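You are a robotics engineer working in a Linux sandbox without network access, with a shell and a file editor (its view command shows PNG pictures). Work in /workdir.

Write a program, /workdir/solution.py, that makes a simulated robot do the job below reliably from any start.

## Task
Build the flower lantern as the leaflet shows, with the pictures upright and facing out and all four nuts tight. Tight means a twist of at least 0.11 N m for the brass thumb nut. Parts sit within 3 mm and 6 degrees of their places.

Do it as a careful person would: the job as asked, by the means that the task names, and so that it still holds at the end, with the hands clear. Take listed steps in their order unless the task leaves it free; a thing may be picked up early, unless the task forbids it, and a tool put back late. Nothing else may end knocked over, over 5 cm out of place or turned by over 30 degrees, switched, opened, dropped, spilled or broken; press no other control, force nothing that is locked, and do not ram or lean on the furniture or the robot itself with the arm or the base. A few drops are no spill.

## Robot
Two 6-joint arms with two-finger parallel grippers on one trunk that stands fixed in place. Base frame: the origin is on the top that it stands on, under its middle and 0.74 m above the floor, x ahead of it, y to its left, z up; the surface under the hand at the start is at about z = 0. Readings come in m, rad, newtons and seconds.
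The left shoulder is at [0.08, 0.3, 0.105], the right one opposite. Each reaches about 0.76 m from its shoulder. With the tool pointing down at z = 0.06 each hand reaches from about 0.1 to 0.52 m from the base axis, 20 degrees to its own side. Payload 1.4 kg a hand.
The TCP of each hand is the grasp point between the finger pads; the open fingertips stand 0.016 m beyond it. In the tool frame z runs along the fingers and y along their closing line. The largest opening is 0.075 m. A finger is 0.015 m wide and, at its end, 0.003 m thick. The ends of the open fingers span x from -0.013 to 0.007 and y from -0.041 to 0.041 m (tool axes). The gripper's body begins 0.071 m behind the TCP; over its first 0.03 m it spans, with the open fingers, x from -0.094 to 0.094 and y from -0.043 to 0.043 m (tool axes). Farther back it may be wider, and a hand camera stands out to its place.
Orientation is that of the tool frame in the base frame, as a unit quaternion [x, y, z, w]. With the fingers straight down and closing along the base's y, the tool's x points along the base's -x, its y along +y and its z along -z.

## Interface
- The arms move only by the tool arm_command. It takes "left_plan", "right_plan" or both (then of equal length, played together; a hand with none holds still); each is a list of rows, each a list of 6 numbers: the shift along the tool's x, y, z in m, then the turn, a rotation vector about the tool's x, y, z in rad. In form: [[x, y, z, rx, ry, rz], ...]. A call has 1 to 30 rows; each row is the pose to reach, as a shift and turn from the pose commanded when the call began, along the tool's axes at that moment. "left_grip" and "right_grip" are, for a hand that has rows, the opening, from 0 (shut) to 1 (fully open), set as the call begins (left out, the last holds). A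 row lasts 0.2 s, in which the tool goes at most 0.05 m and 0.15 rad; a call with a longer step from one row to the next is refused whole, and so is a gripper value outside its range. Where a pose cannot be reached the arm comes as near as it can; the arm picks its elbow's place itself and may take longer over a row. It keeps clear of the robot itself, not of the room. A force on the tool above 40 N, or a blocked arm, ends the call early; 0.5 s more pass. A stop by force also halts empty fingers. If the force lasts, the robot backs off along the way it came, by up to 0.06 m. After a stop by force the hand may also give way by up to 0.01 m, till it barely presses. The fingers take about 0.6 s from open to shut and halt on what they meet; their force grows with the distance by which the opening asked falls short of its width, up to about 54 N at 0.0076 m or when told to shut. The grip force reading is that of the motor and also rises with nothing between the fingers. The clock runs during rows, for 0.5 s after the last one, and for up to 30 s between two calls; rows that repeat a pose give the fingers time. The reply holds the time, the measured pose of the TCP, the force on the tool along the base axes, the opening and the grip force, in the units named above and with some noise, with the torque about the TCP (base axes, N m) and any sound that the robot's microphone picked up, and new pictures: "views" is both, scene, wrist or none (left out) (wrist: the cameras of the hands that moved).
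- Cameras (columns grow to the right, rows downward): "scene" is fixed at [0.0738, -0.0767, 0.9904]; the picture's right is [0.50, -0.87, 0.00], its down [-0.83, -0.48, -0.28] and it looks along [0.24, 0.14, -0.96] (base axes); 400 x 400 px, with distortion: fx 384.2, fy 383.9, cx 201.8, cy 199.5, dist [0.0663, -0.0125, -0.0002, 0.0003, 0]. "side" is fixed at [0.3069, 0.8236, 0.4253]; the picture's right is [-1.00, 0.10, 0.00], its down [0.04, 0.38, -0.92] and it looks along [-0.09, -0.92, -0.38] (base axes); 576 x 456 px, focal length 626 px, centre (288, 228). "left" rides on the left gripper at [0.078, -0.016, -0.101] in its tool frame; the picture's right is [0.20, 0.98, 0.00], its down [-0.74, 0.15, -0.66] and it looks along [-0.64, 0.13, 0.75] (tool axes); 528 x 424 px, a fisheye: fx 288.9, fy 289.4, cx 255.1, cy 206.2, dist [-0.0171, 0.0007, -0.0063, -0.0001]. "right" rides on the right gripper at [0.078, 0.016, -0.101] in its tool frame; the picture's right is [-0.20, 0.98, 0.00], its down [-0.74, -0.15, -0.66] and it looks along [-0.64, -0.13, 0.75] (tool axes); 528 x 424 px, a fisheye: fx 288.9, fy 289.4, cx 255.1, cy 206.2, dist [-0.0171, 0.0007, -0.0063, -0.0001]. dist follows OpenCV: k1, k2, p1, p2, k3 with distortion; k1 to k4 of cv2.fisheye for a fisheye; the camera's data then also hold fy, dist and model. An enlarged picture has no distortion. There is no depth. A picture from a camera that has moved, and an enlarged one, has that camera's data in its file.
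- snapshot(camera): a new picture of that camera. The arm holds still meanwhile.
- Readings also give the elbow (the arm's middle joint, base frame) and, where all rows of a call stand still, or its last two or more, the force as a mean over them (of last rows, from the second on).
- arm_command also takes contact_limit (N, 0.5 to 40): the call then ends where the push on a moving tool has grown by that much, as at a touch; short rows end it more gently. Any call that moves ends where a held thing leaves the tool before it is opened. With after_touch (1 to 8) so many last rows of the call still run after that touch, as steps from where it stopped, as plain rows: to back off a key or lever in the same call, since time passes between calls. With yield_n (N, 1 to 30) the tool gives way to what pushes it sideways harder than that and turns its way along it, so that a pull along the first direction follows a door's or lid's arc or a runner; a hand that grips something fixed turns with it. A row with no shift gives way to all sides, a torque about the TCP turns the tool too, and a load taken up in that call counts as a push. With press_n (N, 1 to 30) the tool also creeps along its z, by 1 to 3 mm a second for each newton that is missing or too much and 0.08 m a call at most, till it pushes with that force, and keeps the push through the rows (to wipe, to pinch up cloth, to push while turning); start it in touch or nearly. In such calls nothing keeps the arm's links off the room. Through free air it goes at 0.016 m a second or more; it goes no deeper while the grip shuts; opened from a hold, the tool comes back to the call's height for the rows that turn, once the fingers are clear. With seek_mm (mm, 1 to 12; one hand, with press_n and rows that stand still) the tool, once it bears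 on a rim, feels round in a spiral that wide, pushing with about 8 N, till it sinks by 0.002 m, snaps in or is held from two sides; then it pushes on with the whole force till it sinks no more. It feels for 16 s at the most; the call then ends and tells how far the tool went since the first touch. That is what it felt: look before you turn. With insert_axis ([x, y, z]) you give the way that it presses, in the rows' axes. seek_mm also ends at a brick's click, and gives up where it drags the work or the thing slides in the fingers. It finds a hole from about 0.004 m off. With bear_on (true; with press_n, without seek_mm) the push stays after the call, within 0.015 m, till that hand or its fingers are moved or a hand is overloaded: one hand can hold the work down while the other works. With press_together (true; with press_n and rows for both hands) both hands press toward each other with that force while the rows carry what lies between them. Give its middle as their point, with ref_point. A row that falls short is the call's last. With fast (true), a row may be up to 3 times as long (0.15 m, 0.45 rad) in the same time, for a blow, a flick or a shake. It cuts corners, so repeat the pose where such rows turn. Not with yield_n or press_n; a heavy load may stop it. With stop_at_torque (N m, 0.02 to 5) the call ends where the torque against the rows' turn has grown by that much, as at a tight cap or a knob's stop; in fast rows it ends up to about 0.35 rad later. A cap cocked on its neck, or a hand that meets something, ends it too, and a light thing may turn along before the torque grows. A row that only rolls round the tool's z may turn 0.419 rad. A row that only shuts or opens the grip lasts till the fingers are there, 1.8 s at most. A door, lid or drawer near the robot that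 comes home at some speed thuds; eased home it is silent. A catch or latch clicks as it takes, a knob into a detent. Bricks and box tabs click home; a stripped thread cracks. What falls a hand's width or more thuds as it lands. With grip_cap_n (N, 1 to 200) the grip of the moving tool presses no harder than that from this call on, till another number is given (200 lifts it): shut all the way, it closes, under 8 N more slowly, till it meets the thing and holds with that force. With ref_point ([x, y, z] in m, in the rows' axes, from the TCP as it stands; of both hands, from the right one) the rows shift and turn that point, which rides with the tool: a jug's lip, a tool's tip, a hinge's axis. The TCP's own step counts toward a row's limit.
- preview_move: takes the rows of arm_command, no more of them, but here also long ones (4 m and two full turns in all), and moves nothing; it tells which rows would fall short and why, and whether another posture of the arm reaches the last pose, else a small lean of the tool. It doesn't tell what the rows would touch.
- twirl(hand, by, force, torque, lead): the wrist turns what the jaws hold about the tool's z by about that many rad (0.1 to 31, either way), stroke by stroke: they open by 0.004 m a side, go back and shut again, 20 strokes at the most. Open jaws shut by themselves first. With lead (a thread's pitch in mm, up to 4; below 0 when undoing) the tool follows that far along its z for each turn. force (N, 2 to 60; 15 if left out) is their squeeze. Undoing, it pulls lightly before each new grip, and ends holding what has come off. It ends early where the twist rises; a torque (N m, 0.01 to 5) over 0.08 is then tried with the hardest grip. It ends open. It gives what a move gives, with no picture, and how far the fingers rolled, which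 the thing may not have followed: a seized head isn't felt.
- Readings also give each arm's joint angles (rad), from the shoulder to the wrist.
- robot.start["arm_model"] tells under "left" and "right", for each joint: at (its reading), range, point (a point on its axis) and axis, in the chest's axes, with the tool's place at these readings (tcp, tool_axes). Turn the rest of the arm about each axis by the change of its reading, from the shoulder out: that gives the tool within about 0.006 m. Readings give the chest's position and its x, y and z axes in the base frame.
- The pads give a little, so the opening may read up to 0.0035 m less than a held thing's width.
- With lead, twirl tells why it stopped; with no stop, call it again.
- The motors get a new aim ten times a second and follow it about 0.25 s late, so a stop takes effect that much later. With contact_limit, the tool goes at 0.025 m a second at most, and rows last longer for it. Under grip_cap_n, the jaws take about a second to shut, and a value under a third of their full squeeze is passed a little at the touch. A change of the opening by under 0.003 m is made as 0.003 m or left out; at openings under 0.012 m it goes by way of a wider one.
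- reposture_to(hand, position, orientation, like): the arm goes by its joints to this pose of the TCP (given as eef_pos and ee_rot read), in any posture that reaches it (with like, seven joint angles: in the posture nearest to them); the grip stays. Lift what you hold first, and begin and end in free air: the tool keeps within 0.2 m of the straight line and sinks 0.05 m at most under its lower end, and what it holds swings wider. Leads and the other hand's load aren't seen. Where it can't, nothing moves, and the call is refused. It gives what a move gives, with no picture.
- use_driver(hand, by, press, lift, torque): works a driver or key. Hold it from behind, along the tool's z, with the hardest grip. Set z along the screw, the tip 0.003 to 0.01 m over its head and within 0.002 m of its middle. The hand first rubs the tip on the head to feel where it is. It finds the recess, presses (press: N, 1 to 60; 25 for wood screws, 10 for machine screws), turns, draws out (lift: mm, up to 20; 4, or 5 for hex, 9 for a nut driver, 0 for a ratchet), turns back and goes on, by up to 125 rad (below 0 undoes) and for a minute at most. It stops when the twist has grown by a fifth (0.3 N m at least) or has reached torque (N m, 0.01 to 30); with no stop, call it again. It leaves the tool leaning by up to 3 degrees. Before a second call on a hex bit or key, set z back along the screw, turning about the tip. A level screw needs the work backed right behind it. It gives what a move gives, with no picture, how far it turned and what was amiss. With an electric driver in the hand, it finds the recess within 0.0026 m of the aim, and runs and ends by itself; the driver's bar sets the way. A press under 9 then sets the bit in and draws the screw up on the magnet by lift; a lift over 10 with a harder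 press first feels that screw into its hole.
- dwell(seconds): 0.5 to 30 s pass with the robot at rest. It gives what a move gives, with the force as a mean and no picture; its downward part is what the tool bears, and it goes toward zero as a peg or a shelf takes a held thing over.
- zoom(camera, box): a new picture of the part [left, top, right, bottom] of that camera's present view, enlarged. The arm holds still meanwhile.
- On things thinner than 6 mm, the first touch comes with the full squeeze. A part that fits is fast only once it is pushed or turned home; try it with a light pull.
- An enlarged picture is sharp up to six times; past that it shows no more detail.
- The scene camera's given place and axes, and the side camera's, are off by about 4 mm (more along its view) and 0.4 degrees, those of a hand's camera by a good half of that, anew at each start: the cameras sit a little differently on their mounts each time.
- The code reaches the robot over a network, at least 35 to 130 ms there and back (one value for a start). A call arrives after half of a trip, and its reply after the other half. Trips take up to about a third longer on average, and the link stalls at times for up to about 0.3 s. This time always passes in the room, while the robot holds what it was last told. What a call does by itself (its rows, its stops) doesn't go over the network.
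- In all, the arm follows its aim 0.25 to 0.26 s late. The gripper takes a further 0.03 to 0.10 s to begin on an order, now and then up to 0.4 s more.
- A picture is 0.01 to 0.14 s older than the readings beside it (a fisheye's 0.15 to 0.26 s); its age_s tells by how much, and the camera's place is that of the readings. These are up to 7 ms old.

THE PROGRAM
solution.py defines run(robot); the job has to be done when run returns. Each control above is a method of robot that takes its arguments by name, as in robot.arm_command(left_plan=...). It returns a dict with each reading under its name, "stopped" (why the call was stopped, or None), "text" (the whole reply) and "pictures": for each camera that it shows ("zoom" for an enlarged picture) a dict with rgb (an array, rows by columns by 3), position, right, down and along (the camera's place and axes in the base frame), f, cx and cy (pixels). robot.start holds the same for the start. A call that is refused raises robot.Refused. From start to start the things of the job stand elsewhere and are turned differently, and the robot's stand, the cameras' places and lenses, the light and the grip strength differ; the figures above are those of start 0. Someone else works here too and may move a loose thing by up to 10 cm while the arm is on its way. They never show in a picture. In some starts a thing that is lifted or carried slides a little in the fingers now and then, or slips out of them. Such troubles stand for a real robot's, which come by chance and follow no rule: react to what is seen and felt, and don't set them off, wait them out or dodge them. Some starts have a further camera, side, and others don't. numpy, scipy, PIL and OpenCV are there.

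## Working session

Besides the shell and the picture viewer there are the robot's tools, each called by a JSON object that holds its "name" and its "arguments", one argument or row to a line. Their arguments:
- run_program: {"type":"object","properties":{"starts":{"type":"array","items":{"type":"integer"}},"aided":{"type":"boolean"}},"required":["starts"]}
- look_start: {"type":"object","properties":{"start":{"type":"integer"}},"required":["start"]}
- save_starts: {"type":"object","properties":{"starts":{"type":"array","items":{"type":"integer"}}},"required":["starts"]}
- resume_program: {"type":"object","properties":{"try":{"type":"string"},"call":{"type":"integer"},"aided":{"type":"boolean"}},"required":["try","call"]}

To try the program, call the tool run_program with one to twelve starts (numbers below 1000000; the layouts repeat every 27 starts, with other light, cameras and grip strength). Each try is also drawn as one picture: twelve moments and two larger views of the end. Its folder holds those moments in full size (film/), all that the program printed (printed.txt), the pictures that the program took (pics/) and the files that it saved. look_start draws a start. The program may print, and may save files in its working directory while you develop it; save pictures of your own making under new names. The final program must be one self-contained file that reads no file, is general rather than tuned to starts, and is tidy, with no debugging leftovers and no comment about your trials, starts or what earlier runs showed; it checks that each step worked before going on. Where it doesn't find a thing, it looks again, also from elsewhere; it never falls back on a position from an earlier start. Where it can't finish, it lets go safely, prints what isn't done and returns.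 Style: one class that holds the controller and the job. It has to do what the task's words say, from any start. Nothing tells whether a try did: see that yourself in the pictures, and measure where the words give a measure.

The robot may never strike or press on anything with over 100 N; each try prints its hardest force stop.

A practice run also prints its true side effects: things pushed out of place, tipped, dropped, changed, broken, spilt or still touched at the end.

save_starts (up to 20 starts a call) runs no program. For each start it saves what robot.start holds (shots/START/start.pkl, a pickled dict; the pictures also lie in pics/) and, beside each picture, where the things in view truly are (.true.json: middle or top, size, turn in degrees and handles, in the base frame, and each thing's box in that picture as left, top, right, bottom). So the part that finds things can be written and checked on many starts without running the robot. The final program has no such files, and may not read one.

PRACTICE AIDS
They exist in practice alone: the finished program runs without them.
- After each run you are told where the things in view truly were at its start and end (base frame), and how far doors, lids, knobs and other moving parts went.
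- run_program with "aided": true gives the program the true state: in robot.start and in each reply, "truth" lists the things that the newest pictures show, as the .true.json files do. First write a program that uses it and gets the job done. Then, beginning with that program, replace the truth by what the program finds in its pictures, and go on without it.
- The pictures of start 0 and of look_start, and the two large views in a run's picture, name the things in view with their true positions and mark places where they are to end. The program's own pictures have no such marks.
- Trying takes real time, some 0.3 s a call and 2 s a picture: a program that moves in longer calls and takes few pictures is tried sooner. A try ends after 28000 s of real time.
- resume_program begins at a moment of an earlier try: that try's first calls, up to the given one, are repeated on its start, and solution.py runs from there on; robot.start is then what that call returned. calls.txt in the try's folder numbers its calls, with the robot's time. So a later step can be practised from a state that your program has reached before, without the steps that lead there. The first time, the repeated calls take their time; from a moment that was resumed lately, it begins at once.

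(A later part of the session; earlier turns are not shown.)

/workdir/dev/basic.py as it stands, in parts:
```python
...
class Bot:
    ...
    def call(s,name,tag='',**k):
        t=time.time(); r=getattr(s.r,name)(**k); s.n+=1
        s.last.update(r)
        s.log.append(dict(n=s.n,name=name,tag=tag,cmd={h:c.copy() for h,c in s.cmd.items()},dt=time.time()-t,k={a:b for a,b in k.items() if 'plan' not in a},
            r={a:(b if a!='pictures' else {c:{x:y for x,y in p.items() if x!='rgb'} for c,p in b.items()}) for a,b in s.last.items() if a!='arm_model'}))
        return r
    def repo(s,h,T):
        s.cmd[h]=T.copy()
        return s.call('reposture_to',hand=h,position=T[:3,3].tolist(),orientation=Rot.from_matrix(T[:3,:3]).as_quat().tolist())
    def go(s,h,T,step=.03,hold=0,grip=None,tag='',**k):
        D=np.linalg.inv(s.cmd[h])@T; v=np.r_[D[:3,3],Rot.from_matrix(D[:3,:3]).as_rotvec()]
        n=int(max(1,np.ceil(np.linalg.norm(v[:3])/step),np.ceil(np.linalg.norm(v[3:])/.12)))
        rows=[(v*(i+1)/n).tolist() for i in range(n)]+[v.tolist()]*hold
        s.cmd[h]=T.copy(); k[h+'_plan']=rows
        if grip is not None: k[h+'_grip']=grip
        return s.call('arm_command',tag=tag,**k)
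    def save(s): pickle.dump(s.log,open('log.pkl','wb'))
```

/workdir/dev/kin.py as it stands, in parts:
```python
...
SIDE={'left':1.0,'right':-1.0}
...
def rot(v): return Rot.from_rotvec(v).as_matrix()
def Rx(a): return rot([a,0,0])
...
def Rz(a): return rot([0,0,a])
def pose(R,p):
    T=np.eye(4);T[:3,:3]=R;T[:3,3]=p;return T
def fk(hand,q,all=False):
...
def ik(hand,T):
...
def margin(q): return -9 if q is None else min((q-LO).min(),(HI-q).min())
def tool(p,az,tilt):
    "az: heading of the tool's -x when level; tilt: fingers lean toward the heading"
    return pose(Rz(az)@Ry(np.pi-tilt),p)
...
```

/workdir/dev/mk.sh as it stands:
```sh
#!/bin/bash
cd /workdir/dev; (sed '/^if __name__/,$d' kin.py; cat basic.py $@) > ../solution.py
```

View /workdir/m2.png

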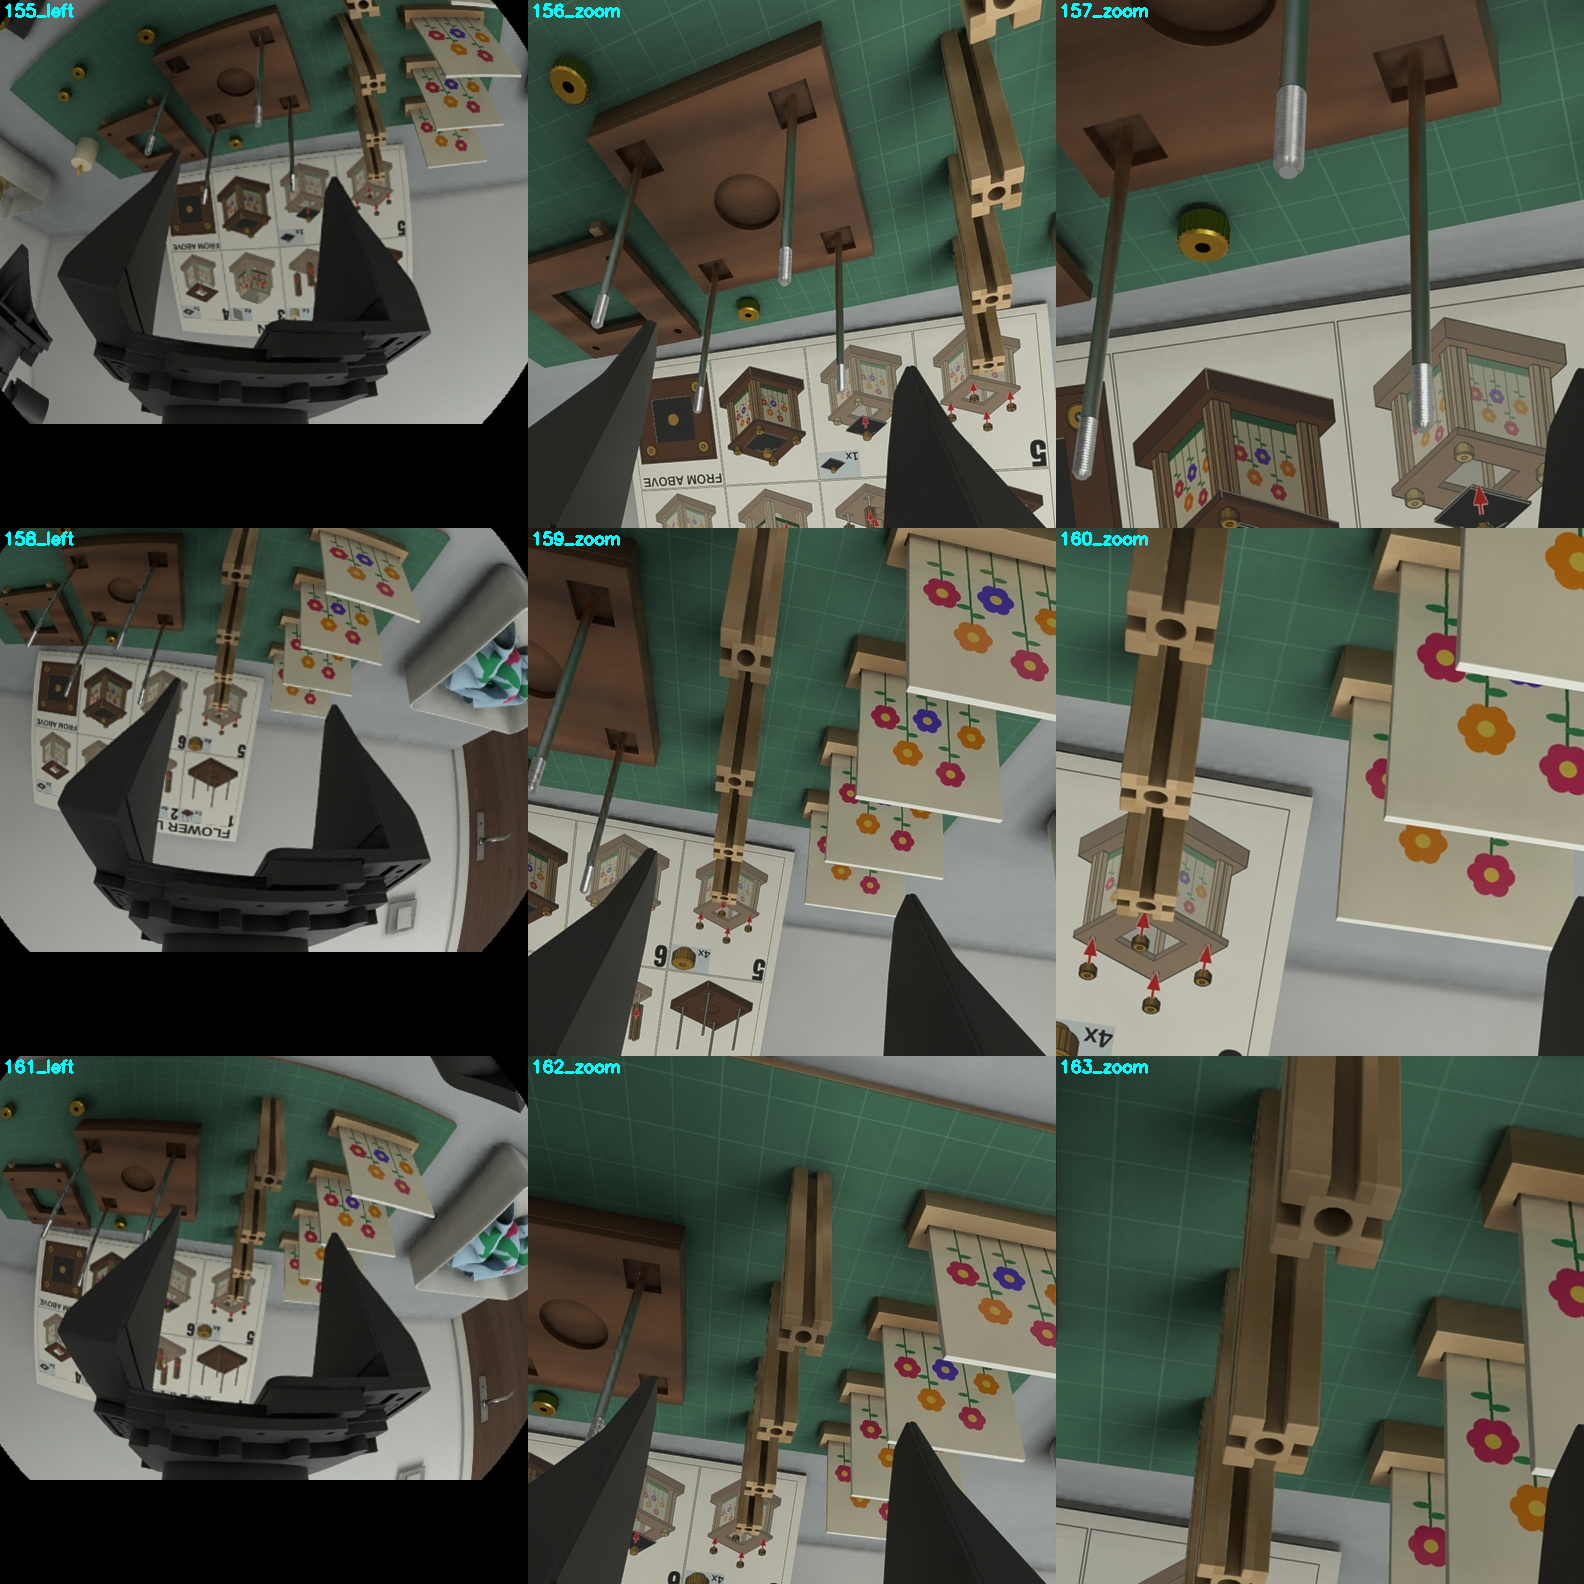

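View /workdir/m.png

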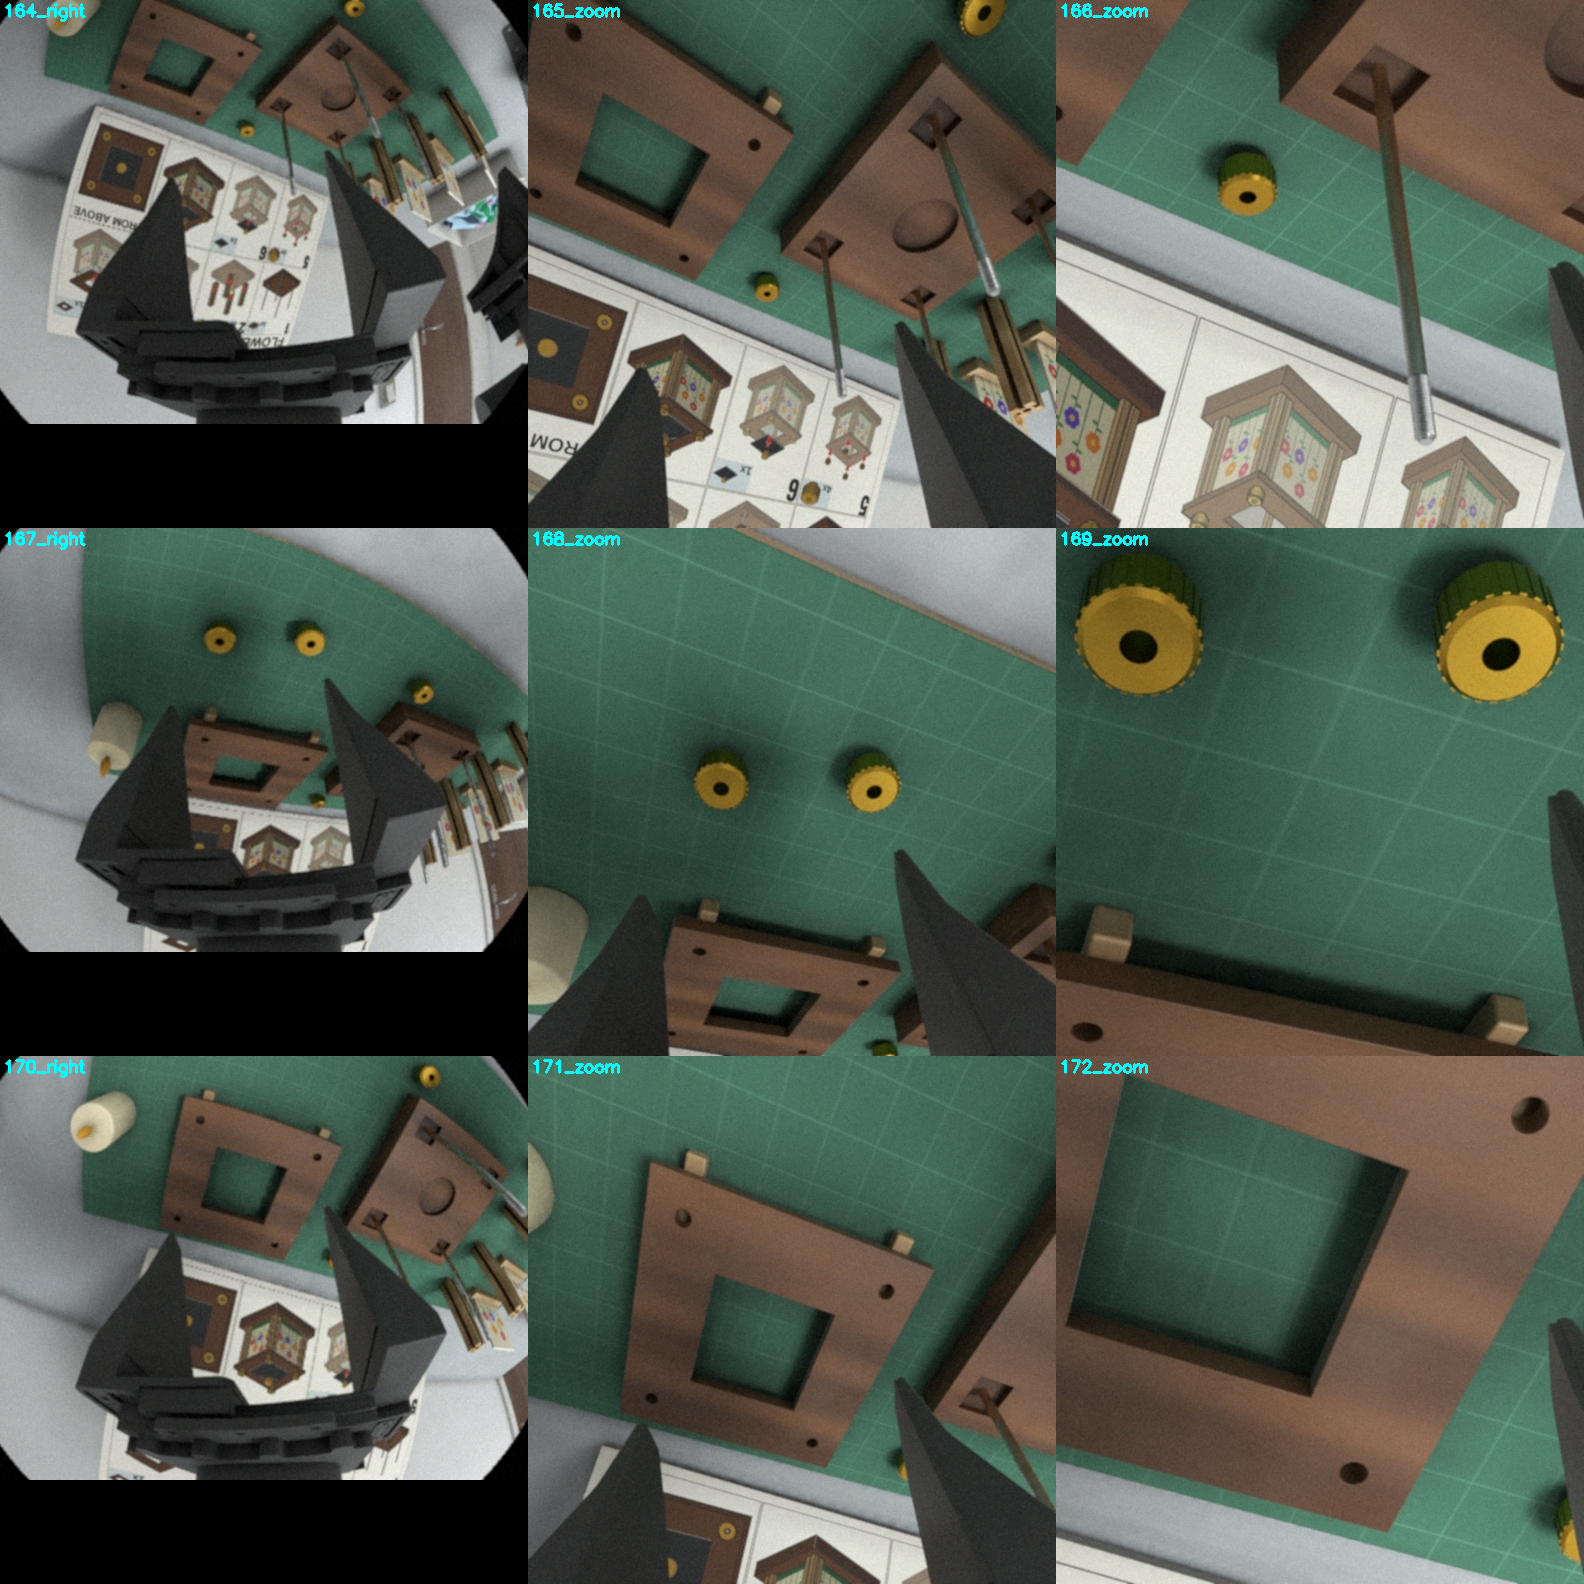

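```bash
cd /workdir/dev; cat > vis0.py <<'E'
import numpy as np, cv2, json, glob
from kin import *
from scipy import ndimage as ndi
class Pic:
    def __init__(s,d):
        s.d=d; s.rgb=d['rgb']; R=np.array([d['right'],d['down'],d['along']],float).T
        u,_,v=np.linalg.svd(R); s.T0=pose(u@v,d['position']); s.T=s.T0.copy()
        s.f=np.array([d['f'],d.get('fy',d['f'])]); s.c=np.array([d['cx'],d['cy']])-PIX; s.model=d.get('model'); s.k=np.array(d.get('dist',[0]*5),float)
    def projc(s,P):
        if s.model=='fisheye':
            r=np.hypot(P[...,0],P[...,1])+1e-12; t=np.arctan2(r,P[...,2]); t2=t*t
            g=t*(1+t2*(s.k[0]+t2*(s.k[1]+t2*(s.k[2]+t2*s.k[3]))))/r
            return P[...,:2]*g[...,None]*s.f+s.c
        u=P[...,:2]/np.maximum(P[...,2:],1e-4)
        if s.model:
            r2=np.minimum((u*u).sum(-1,keepdims=True),1.5); x,y=u[...,:1],u[...,1:]; k=s.k
            u=u*(1+r2*(k[0]+r2*(k[1]+r2*k[4])))+np.concatenate([2*k[2]*x*y+k[3]*(r2+2*x*x),k[2]*(r2+2*y*y)+2*k[3]*x*y],-1)
        return u*s.f+s.c
    def proj(s,P): return s.projc((np.asarray(P,float)-s.T[:3,3])@s.T[:3,:3])
    def rayc(s,uv):
        u=(np.asarray(uv,float)-s.c)/s.f
        if s.model=='fisheye':
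            r=np.linalg.norm(u,axis=-1,keepdims=True)+1e-12; t=r.copy()
            for i in range(8): t2=t*t; t=r/(1+t2*(s.k[0]+t2*(s.k[1]+t2*(s.k[2]+t2*s.k[3]))))
            return np.concatenate([u/r*np.sin(t),np.cos(t)],-1)
        d=np.concatenate([u,np.ones_like(u[...,:1])],-1)
        if s.model:
            for i in range(6): d[...,:2]+=u-(s.projc(d)-s.c)/s.f
        return d/np.linalg.norm(d,axis=-1,keepdims=True)
    def onplane(s,uv,z):
        d=s.rayc(uv)@s.T[:3,:3].T; return s.T[:3,3]+d*((z-s.T[2,3])/d[...,2:])
PIX=0.5
def load(f):
    d=json.load(open(f[:-4]+'.json')); d['rgb']=cv2.imread(f)[...,::-1].copy(); return Pic(d)
def green(rgb):
    g=cv2.GaussianBlur(rgb.astype(np.float32),(0,0),1.2)+4
    return (g[...,1]>1.22*g[...,0])&(g[...,1]>1.03*g[...,2])&(g[...,2]>.85*g[...,0])
def ridges(p,sig=1.3):
    m=cv2.erode(green(p.rgb).astype(np.uint8),np.ones((9,9),np.uint8),borderValue=0)>0
    g=np.log(p.rgb.astype(np.float32).sum(-1)+20)
    G=lambda o:ndi.gaussian_filter(g,sig,order=o)
    xx,yy,xy,gx,gy=G((0,2)),G((2,0)),G((1,1)),G((0,1)),G((1,0))
    a,b=cv2.GaussianBlur(yy-xx,(0,0),2.5),cv2.GaussianBlur(-2*xy,(0,0),2.5)
    th=.5*np.arctan2(b,a); nx,ny=np.cos(th),np.sin(th)
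    lam=-(xx*nx*nx+2*xy*nx*ny+yy*ny*ny); t=(gx*nx+gy*ny)/np.maximum(lam,1e-9); st=np.hypot(a,b)
    ok=m&(lam>0)&(abs(t)<.55)&(st>np.percentile(st[m],70) if m.any() else False)
    y,x=np.nonzero(ok); n=np.c_[nx[ok],ny[ok]]
    return np.c_[x,y]+n*t[ok][:,None],n,st[ok]
def gridfit(p,yaw=0,pitch=.02,z=.009,verbose=False):
    uv,n,w=ridges(p)
    if len(uv)<200: return None
    d=p.rayc(uv); d2=p.rayc(uv+n[:,::-1]*[1,-1]); N=np.cross(d,d2); N/=np.linalg.norm(N,axis=1,keepdims=True)
    R=Rz(-yaw)@p.T[:3,:3]; idx=np.arange(len(N))
    for sc in (.15,.1,.07,.05,.03,.03,.03,.03):
        Nw=N@R.T; fam=np.argmin(abs(Nw[:,:2]),1); r=Nw[idx,fam]; J=np.cross(Nw,np.eye(3)[fam])
        W=1/(1+(r/sc)**2)**2
        R=rot(-np.linalg.solve(J.T@(J*W[:,None])+np.eye(3)*.05,J.T@(W*r)))@R
    ok=abs(r)<.06; d,fam,uv=d[ok],1-fam[ok],uv[ok]; idx=np.arange(len(d))
    dw=d@R.T; u=dw[idx,fam]/-dw[:,2]; c=Rz(-yaw)@p.T[:3,3]
    hs=(c[2]-z)+np.arange(-.03,.03,.0005)
    F=np.array([np.exp(2j*np.pi*np.outer(hs,u[fam==k])/pitch).sum(1) for k in (0,1)])
    i=np.argmax(abs(F).sum(0)); c[2]=z+hs[i]
    c[:2]+=(-np.angle(F[:,i])/2/np.pi*pitch-c[:2]+pitch/2)%pitch-pitch/2
    for sc in (3,2,1.5,1,.7,.5,.5,.5,.5,.5):
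        dw=d@R.T; t=(c[2]-z)/-dw[:,2]; X=c+dw*t[:,None]; r=(X[idx,fam]+pitch/2)%pitch-pitch/2
        g=np.eye(3)[fam]-np.outer(dw[idx,fam]/dw[:,2],[0,0,1]); k=p.f[0]/(t*np.linalg.norm(g,axis=1))
        J=np.c_[g,np.cross(dw*t[:,None],g)]*k[:,None]; r=r*k; W=1/(1+(r/(sc*1.5))**2)**2
        H=J.T@(J*W[:,None]); dx=-np.linalg.solve(H+np.eye(6)*1e-3,J.T@(W*r)); c+=dx[:3]; R=rot(dx[3:])@R
    p.T=pose(Rz(yaw)@R,Rz(yaw)@c)
    return dict(n=len(d),inl=(abs(r)<1).mean(),rms=np.sqrt((W*r*r).sum()/W.sum()),sd=np.sqrt(np.diag(np.linalg.inv(H)))*.3*3,H=H,F=abs(F[:,i]).sum()/len(d))
def err(p): return np.r_[(p.T[:3,3]-p.T0[:3,3])*1000,np.degrees(Rot.from_matrix(p.T[:3,:3]@p.T0[:3,:3].T).as_rotvec())]
if __name__=='__main__':
    np.set_printoptions(precision=2,suppress=True,linewidth=200)
    for f in sorted(glob.glob('../runs/003_start3/pics/00[6-9]*.png')+glob.glob('../runs/004_start3/pics/1*.png')):
        if 'scene' in f: continue
        p=load(f); o=gridfit(p)
        print(f[-13:],err(p),o and (o['n'],round(o['F'],2),round(o['inl'],2),round(o['rms'],2)),o and o['sd'][:3]*1000)
E
python3 vis0.py
```

```text
/006_zoom.png [ 17.21  -2.29  48.33  -4.58 -20.17  -2.43] (2317, np.float64(0.19), np.float64(0.24), np.float64(0.36)) [0.75 1.44 1.33]
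/007_zoom.png [ -25.83  -24.52 -130.65    3.51  -18.77    1.  ] (2445, np.float64(0.27), np.float64(0.38), np.float64(0.35)) [0.61 0.95 0.85]
/008_zoom.png [-18.51   2.94  53.59  35.14  13.51   7.01] (1287, np.float64(0.2), np.float64(0.29), np.float64(0.53)) [1.79 0.75 2.02]
/009_zoom.png [ 48.39   5.52  11.5    3.51 -14.14   0.74] (1807, np.float64(0.19), np.float64(0.25), np.float64(0.4)) [2.33 4.92 1.76]
/155_left.png [12.2  34.65 -0.82  0.65 -2.9  -1.17] (148, np.float64(0.59), np.float64(0.84), np.float64(0.3)) [2.35 1.71 1.81]
/156_zoom.png [-9.63 -4.23 -2.63  0.45 -3.34 -1.27] (1648, np.float64(0.88), np.float64(0.92), np.float64(0.2)) [0.28 0.25 0.22]
/157_zoom.png [ 7.68 -4.06 -5.    0.42 -3.92 -1.26] (1861, np.float64(0.82), np.float64(0.75), np.float64(0.23)) [0.22 0.38 0.38]
/158_left.png [ 1.16  8.51 31.25  9.84 -9.88  2.61] (126, np.float64(0.43), np.float64(0.57), np.float64(0.38)) [1.45 1.4  2.29]
/159_zoom.png [10.15 18.55 -1.34  1.12 -2.82 -1.32] (1233, np.float64(0.8), np.float64(0.93), np.float64(0.22)) [0.29 0.37 0.44]
/160_zoom.png [ 8.82 -1.06 -3.44  1.06 -3.21 -1.35] (1466, np.float64(0.69), np.float64(0.69), np.float64(0.2)) [0.18 0.35 0.34]
/161_left.png [10.77 16.74 -1.83  0.93 -2.8  -1.37] (508, np.float64(0.75), np.float64(0.93), np.float64(0.29)) [0.71 0.69 0.67]
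/162_zoom.png [ 9.91 -2.12 -4.3   0.65 -3.15 -1.4 ] (2744, np.float64(0.87), np.float64(0.91), np.float64(0.18)) [0.16 0.21 0.14]
/163_zoom.png [ 9.53 -1.73 -3.09  0.61 -3.08 -1.44] (3341, np.float64(0.74), np.float64(0.73), np.float64(0.26)) [0.06 0.12 0.17]
164_right.png [ 0.33 18.85 15.58  8.75  0.54  0.06] (138, np.float64(0.45), np.float64(0.51), np.float64(0.45)) [2.07 1.36 1.42]
/165_zoom.png [-7.64 23.27 -1.02 -1.05 -0.83  0.14] (861, np.float64(0.67), np.float64(0.81), np.float64(0.28)) [0.44 0.39 0.36]
/166_zoom.png [  8.09 -15.74  -1.14  -1.24  -1.42  -0.06] (1308, np.float64(0.88), np.float64(0.83), np.float64(0.28)) [0.32 0.26 0.44]
167_right.png [-8.91  3.13 -3.07 -0.85 -1.35  0.52] (972, np.float64(0.69), np.float64(0.8), np.float64(0.32)) [0.3  0.22 0.23]
/168_zoom.png [-8.51  2.89 -3.32 -0.84 -1.24  0.6 ] (3447, np.float64(0.72), np.float64(0.8), np.float64(0.23)) [0.09 0.09 0.08]
/169_zoom.png [ -5.43 -10.69 -23.92  -7.22 -13.94  -4.48] (3572, np.float64(0.33), np.float64(0.21), np.float64(0.34)) [0.09 0.15 0.25]
170_right.png [ 9.45 -2.48  8.11 10.6  -1.61  0.61] (418, np.float64(0.51), np.float64(0.36), np.float64(0.45)) [0.9  0.65 0.57]
/171_zoom.png [-7.91  4.05 -2.88 -0.79 -1.    0.7 ] (2264, np.float64(0.69), np.float64(0.76), np.float64(0.28)) [0.22 0.21 0.09]
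/172_zoom.png [ 10.07 -14.01  -2.92  -1.25  -1.45   0.5 ] (1747, np.float64(0.63), np.float64(0.64), np.float64(0.3)) [0.21 0.26 0.2 ]
```

```bash
cd /workdir/dev; cat > t1.py <<'E'
from vis0 import *
def ortho(p,x0,x1,y0,y1,z=.009,res=.0005):
    X,Y=np.meshgrid(np.arange(x1,x0,-res),np.arange(y1,y0,-res),indexing='ij')
    uv=p.proj(np.stack([X,Y,X*0+z],-1)).astype(np.float32)
    return cv2.remap(p.rgb,uv[...,0],uv[...,1],cv2.INTER_LINEAR)
if __name__=='__main__':
    out=0
    for f in ['156','162','168','171','159']:
        p=load(f'../runs/004_start3/pics/{f}_zoom.png'); gridfit(p)
        o=ortho(p,.15,.5,-.25,.35,res=.0004); 
        out=o if np.isscalar(out) else np.where(((out.sum(-1)==0)|(~green(out)&green(o)))[...,None],o,out)
    g=np.log(out.astype(np.float32).sum(-1)+20); g=cv2.GaussianBlur(g,(0,0),1)-cv2.GaussianBlur(g,(0,0),6)
    o=np.where(green(out)[...,None],np.clip(100+g*1500,0,255)[...,None],out).astype(np.uint8)
    cv2.imwrite('../m.png',o[...,::-1])
E
python3 t1.py
```

```text
(no output)
```

View /workdir/m.png

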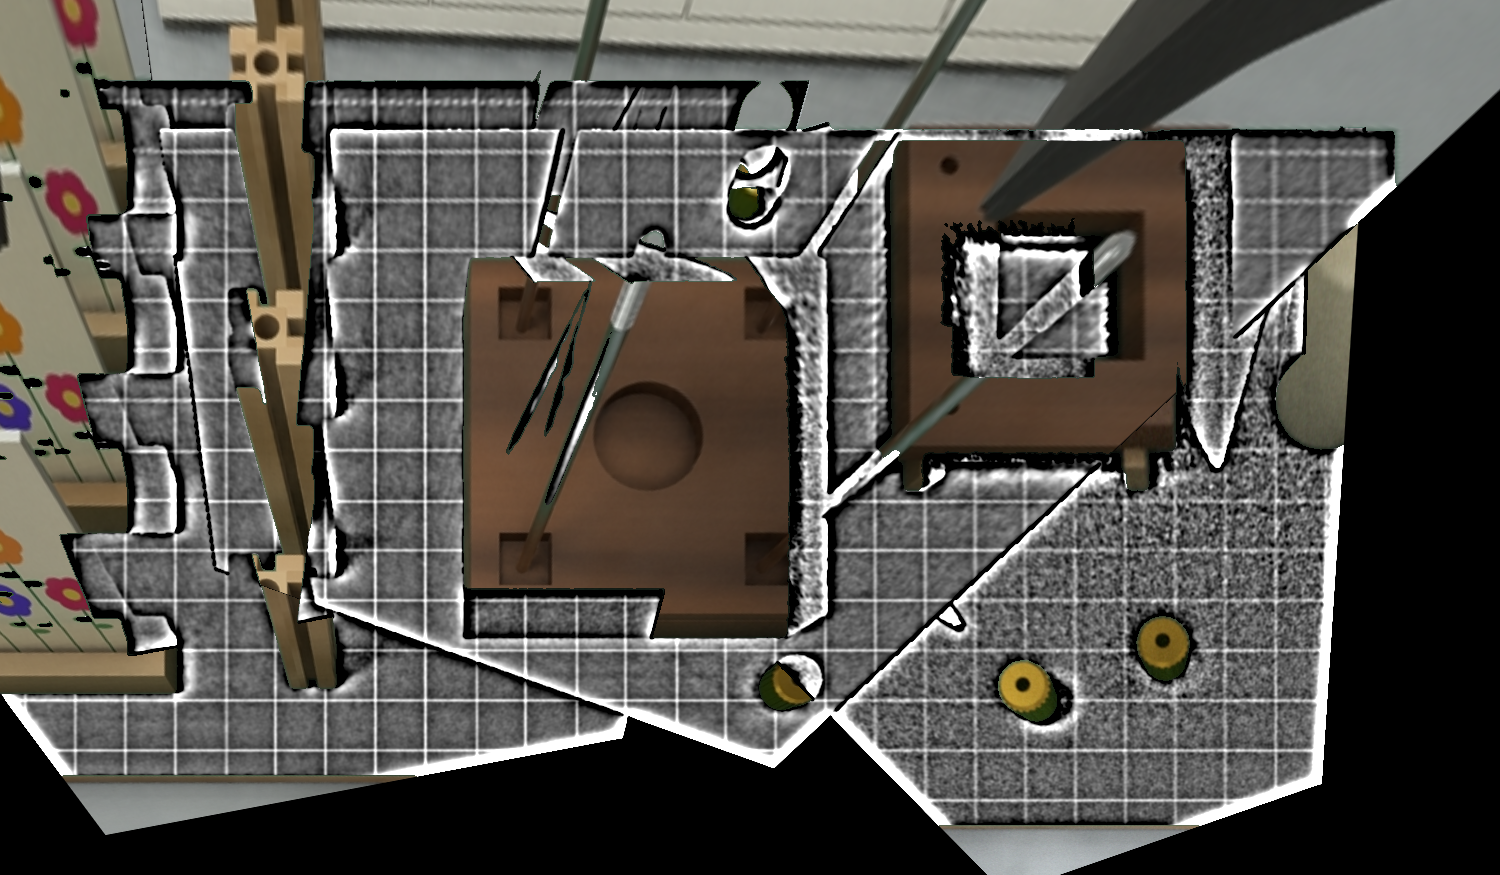

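```bash
cd /workdir/dev; cat >> basic.py <<'E'
    def jgo(s,h,T,hold=0,grip=None,tag='',**k):
        a,b=ik(h,s.cmd[h]),ik(h,T); n=1
        while True:
            P=[fk(h,a+(b-a)*i/n) for i in range(n+1)]
            if all(np.linalg.norm(x[:3,3]-y[:3,3])<.045 and Rot.from_matrix(x[:3,:3].T@y[:3,:3]).magnitude()<.14 for x,y in zip(P,P[1:])): break
            n+=1
        P=P[1:]+[P[-1]]*hold
        while P:
            Q,P=P[:30],P[30:]; I=np.linalg.inv(s.cmd[h])
            k[h+'_plan']=[np.r_[(I@X)[:3,3],Rot.from_matrix((I@X)[:3,:3]).as_rotvec()].tolist() for X in Q]
            if grip is not None: k[h+'_grip']=grip
            s.cmd[h]=Q[-1].copy(); r=s.call('arm_command',tag=tag,**k)
        return r
    def zoom(s,cam,box,tag=''):
        r=s.call('zoom',tag=tag,camera=cam,box=box); p=r['pictures']['zoom']
        s.log[-1]['pic']=dict(p,rgb=cv2.imencode('.png',np.ascontiguousarray(p['rgb']))[1]); return p
import cv2
E
cat > e2.py <<'E'
def run(robot):
    b=Bot(robot); D=np.radians; rng=np.random.default_rng(1)
    park={h:tool([.25,.42*s,.24],D(30*s),D(30)) for h,s in SIDE.items()}
    for h in SIDE:
        T=b.cmd[h].copy(); T[2,3]=.15; T[0,3]-=.02; b.go(h,T); b.repo(h,tool([.33,.3*SIDE[h],.22],0,D(25))); b.jgo(h,park[h])
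    for box in ([100,100,300,300],[130,130,270,270]): b.zoom('scene',box,'scene')
    for h,s in SIDE.items():
        n=0
        while n<26:
            p=np.array([rng.uniform(.18,.38),rng.uniform(-.05,.3) if s>0 else rng.uniform(-.2,.12),rng.uniform(.185,.25)])
            az=np.arctan2(.1-p[1],.40-p[0])+rng.uniform(-.9,.9); T=tool(p,az,D(rng.uniform(8,32)))@pose(Rx(rng.uniform(-.2,.2)),0)
            if margin(ik(h,T))<.04: continue
            n+=1; b.jgo(h,T,hold=1)
            b.zoom(h,[130,0,390,200],h)
            if n%5==0:
                for i in range(4): b.zoom(h,[130,0,390,200],h+'rep')
        b.jgo(h,park[h])
    b.save()
E
./mk.sh e2.py
```

```text
(no output)
```

{"name": "run_program", "arguments": {
  "starts": [3,30,57,84]
}}

```text
start 3: the program ran to its end; ended at 124 s after 154 calls; force stops 0; side effects: none; picture: runs/005_start3/film.png
truly, at the start (base frame, m): lantern base middle [0.315, 0.1, 0.077], turned -90.0 degrees; battery candle middle [0.344, -0.179, 0.04], turned -77.0 degrees; grooved corner post middle [0.219, 0.225, 0.06], turned -90.0 degrees; grooved corner post middle [0.283, 0.225, 0.06], turned -90.0 degrees; grooved corner post middle [0.347, 0.225, 0.06], turned -90.0 degrees; grooved corner post middle [0.411, 0.225, 0.06], turned -90.0 degrees; flower panel middle [0.222, 0.325, 0.056], turned -90.0 degrees; flower panel middle [0.286, 0.325, 0.056], turned -90.0 degrees; flower panel middle [0.35, 0.325, 0.056], turned -90.0 degrees; flower panel middle [0.414, 0.325, 0.056], turned -90.0 degrees; lantern top frame middle [0.375, -0.06, 0.022], turned -90.0 degrees; lantern roof middle [0.099, -0.082, 0.021], turned -75.0 degrees; brass thumb nut middle [0.422, 0.052, 0.016], turned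 -63.0 degrees; brass thumb nut middle [0.24, -0.116, 0.016], turned 104.0 degrees; brass thumb nut middle [0.229, 0.04, 0.016], turned 89.0 degrees; brass thumb nut middle [0.224, -0.065, 0.016], turned -143.0 degrees
truly, at the end (base frame, m): lantern base middle [0.315, 0.1, 0.077], turned -90.0 degrees; battery candle middle [0.344, -0.179, 0.04], turned -77.0 degrees; grooved corner post middle [0.219, 0.225, 0.06], turned -90.0 degrees; grooved corner post middle [0.283, 0.225, 0.06], turned -90.0 degrees; grooved corner post middle [0.347, 0.225, 0.06], turned -90.0 degrees; grooved corner post middle [0.411, 0.225, 0.06], turned -90.0 degrees; flower panel middle [0.222, 0.325, 0.056], turned -90.0 degrees; flower panel middle [0.286, 0.325, 0.056], turned -90.0 degrees; flower panel middle [0.35, 0.325, 0.056], turned -90.0 degrees; flower panel middle [0.414, 0.325, 0.056], turned -90.0 degrees; lantern top frame middle [0.375, -0.06, 0.022], turned -90.0 degrees; lantern roof middle [0.099, -0.082, 0.021], turned -75.0 degrees; brass thumb nut middle [0.422, 0.052, 0.016], turned -63.0 degrees; brass thumb nut middle [0.24, -0.116, 0.016], turned 104.0 degrees; brass thumb nut middle [0.229, 0.04, 0.016], turned 89.0 degrees; brass thumb nut middle [0.224, -0.065, 0.016], turned -143.0 degrees

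start 30: the program ran to its end; ended at 115 s after 154 calls; force stops 0; side effects: none; picture: runs/005_start30/film.png
truly, at the start (base frame, m): lantern base middle [0.315, 0.1, 0.077], turned -90.0 degrees; battery candle middle [0.344, -0.179, 0.04], turned -77.0 degrees; grooved corner post middle [0.219, 0.225, 0.06], turned -90.0 degrees; grooved corner post middle [0.283, 0.225, 0.06], turned -90.0 degrees; grooved corner post middle [0.347, 0.225, 0.06], turned -90.0 degrees; grooved corner post middle [0.411, 0.225, 0.06], turned -90.0 degrees; flower panel middle [0.222, 0.325, 0.056], turned -90.0 degrees; flower panel middle [0.286, 0.325, 0.056], turned -90.0 degrees; flower panel middle [0.35, 0.325, 0.056], turned -90.0 degrees; flower panel middle [0.414, 0.325, 0.056], turned -90.0 degrees; lantern top frame middle [0.375, -0.06, 0.022], turned -90.0 degrees; lantern roof middle [0.099, -0.082, 0.021], turned -75.0 degrees; brass thumb nut middle [0.422, 0.052, 0.016], turned -63.0 degrees; brass thumb nut middle [0.24, -0.116, 0.016], turned 104.0 degrees; brass thumb nut middle [0.229, 0.04, 0.016], turned 89.0 degrees; brass thumb nut middle [0.224, -0.065, 0.016], turned -143.0 degrees
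truly, at the end (base frame, m): lantern base middle [0.315, 0.1, 0.077], turned -90.0 degrees; battery candle middle [0.344, -0.179, 0.04], turned -77.0 degrees; grooved corner post middle [0.219, 0.225, 0.06], turned -90.0 degrees; grooved corner post middle [0.283, 0.225, 0.06], turned -90.0 degrees; grooved corner post middle [0.347, 0.225, 0.06], turned -90.0 degrees; grooved corner post middle [0.411, 0.225, 0.06], turned -90.0 degrees; flower panel middle [0.222, 0.325, 0.056], turned -90.0 degrees; flower panel middle [0.286, 0.325, 0.056], turned -90.0 degrees; flower panel middle [0.35, 0.325, 0.056], turned -90.0 degrees; flower panel middle [0.414, 0.325, 0.056], turned -90.0 degrees; lantern top frame middle [0.375, -0.06, 0.022], turned -90.0 degrees; lantern roof middle [0.099, -0.082, 0.021], turned -75.0 degrees; brass thumb nut middle [0.422, 0.052, 0.016], turned -63.0 degrees; brass thumb nut middle [0.24, -0.116, 0.016], turned 104.0 degrees; brass thumb nut middle [0.229, 0.04, 0.016], turned 89.0 degrees; brass thumb nut middle [0.224, -0.065, 0.016], turned -143.0 degrees

start 57: the program ran to its end; ended at 121 s after 154 calls; force stops 0; side effects: none; picture: runs/005_start57/film.png
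truly, at the start (base frame, m): lantern base middle [0.315, 0.1, 0.077], turned -90.0 degrees; battery candle middle [0.344, -0.179, 0.04], turned -77.0 degrees; grooved corner post middle [0.219, 0.225, 0.06], turned -90.0 degrees; grooved corner post middle [0.283, 0.225, 0.06], turned -90.0 degrees; grooved corner post middle [0.347, 0.225, 0.06], turned -90.0 degrees; grooved corner post middle [0.411, 0.225, 0.06], turned -90.0 degrees; flower panel middle [0.222, 0.325, 0.056], turned -90.0 degrees; flower panel middle [0.286, 0.325, 0.056], turned -90.0 degrees; flower panel middle [0.35, 0.325, 0.056], turned -90.0 degrees; flower panel middle [0.414, 0.325, 0.056], turned -90.0 degrees; lantern top frame middle [0.375, -0.06, 0.022], turned -90.0 degrees; lantern roof middle [0.099, -0.082, 0.021], turned -75.0 degrees; brass thumb nut middle [0.422, 0.052, 0.016], turned -63.0 degrees; brass thumb nut middle [0.24, -0.116, 0.016], turned 104.0 degrees; brass thumb nut middle [0.229, 0.04, 0.016], turned 89.0 degrees; brass thumb nut middle [0.224, -0.065, 0.016], turned -143.0 degrees
truly, at the end (base frame, m): lantern base middle [0.315, 0.1, 0.077], turned -90.0 degrees; battery candle middle [0.344, -0.179, 0.04], turned -77.0 degrees; grooved corner post middle [0.219, 0.225, 0.06], turned -90.0 degrees; grooved corner post middle [0.283, 0.225, 0.06], turned -90.0 degrees; grooved corner post middle [0.347, 0.225, 0.06], turned -90.0 degrees; grooved corner post middle [0.411, 0.225, 0.06], turned -90.0 degrees; flower panel middle [0.222, 0.325, 0.056], turned -90.0 degrees; flower panel middle [0.286, 0.325, 0.056], turned -90.0 degrees; flower panel middle [0.35, 0.325, 0.056], turned -90.0 degrees; flower panel middle [0.414, 0.325, 0.056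], turned -90.0 degrees; lantern top frame middle [0.375, -0.06, 0.022], turned -90.0 degrees; lantern roof middle [0.099, -0.082, 0.021], turned -75.0 degrees; brass thumb nut middle [0.422, 0.052, 0.016], turned -63.0 degrees; brass thumb nut middle [0.24, -0.116, 0.016], turned 104.0 degrees; brass thumb nut middle [0.229, 0.04, 0.016], turned 89.0 degrees; brass thumb nut middle [0.224, -0.065, 0.016], turned -143.0 degrees

start 84: the program ran to its end; ended at 115 s after 154 calls; force stops 0; side effects: none; picture: runs/005_start84/film.png
truly, at the start (base frame, m): lantern base middle [0.315, 0.1, 0.077], turned -90.0 degrees; battery candle middle [0.344, -0.179, 0.04], turned -77.0 degrees; grooved corner post middle [0.219, 0.225, 0.06], turned -90.0 degrees; grooved corner post middle [0.283, 0.225, 0.06], turned -90.0 degrees; grooved corner post middle [0.347, 0.225, 0.06], turned -90.0 degrees; grooved corner post middle [0.411, 0.225, 0.06], turned -90.0 degrees; flower panel middle [0.222, 0.325, 0.056], turned -90.0 degrees; flower panel middle [0.286, 0.325, 0.056], turned -90.0 degrees; flower panel middle [0.35, 0.325, 0.056], turned -90.0 degrees; flower panel middle [0.414, 0.325, 0.056], turned -90.0 degrees; lantern top frame middle [0.375, -0.06, 0.022], turned -90.0 degrees; lantern roof middle [0.099, -0.082, 0.021], turned -75.0 degrees; brass thumb nut middle [0.422, 0.052, 0.016], turned -63.0 degrees; brass thumb nut middle [0.24, -0.116, 0.016], turned 104.0 degrees; brass thumb nut middle [0.229, 0.04, 0.016], turned 89.0 degrees; brass thumb nut middle [0.224, -0.065, 0.016], turned -143.0 degrees
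truly, at the end (base frame, m): lantern base middle [0.315, 0.1, 0.077], turned -90.0 degrees; battery candle middle [0.344, -0.179, 0.04], turned -77.0 degrees; grooved corner post middle [0.219, 0.225, 0.06], turned -90.0 degrees; grooved corner post middle [0.283, 0.225, 0.06], turned -90.0 degrees; grooved corner post middle [0.347, 0.225, 0.06], turned -90.0 degrees; grooved corner post middle [0.411, 0.225, 0.06], turned -90.0 degrees; flower panel middle [0.222, 0.325, 0.056], turned -90.0 degrees; flower panel middle [0.286, 0.325, 0.056], turned -90.0 degrees; flower panel middle [0.35, 0.325, 0.056], turned -90.0 degrees; flower panel middle [0.414, 0.325, 0.056], turned -90.0 degrees; lantern top frame middle [0.375, -0.06, 0.022], turned -90.0 degrees; lantern roof middle [0.099, -0.082, 0.021], turned -75.0 degrees; brass thumb nut middle [0.422, 0.052, 0.016], turned -63.0 degrees; brass thumb nut middle [0.24, -0.116, 0.016], turned 104.0 degrees; brass thumb nut middle [0.229, 0.04, 0.016], turned 89.0 degrees; brass thumb nut middle [0.224, -0.065, 0.016], turned -143.0 degrees
```

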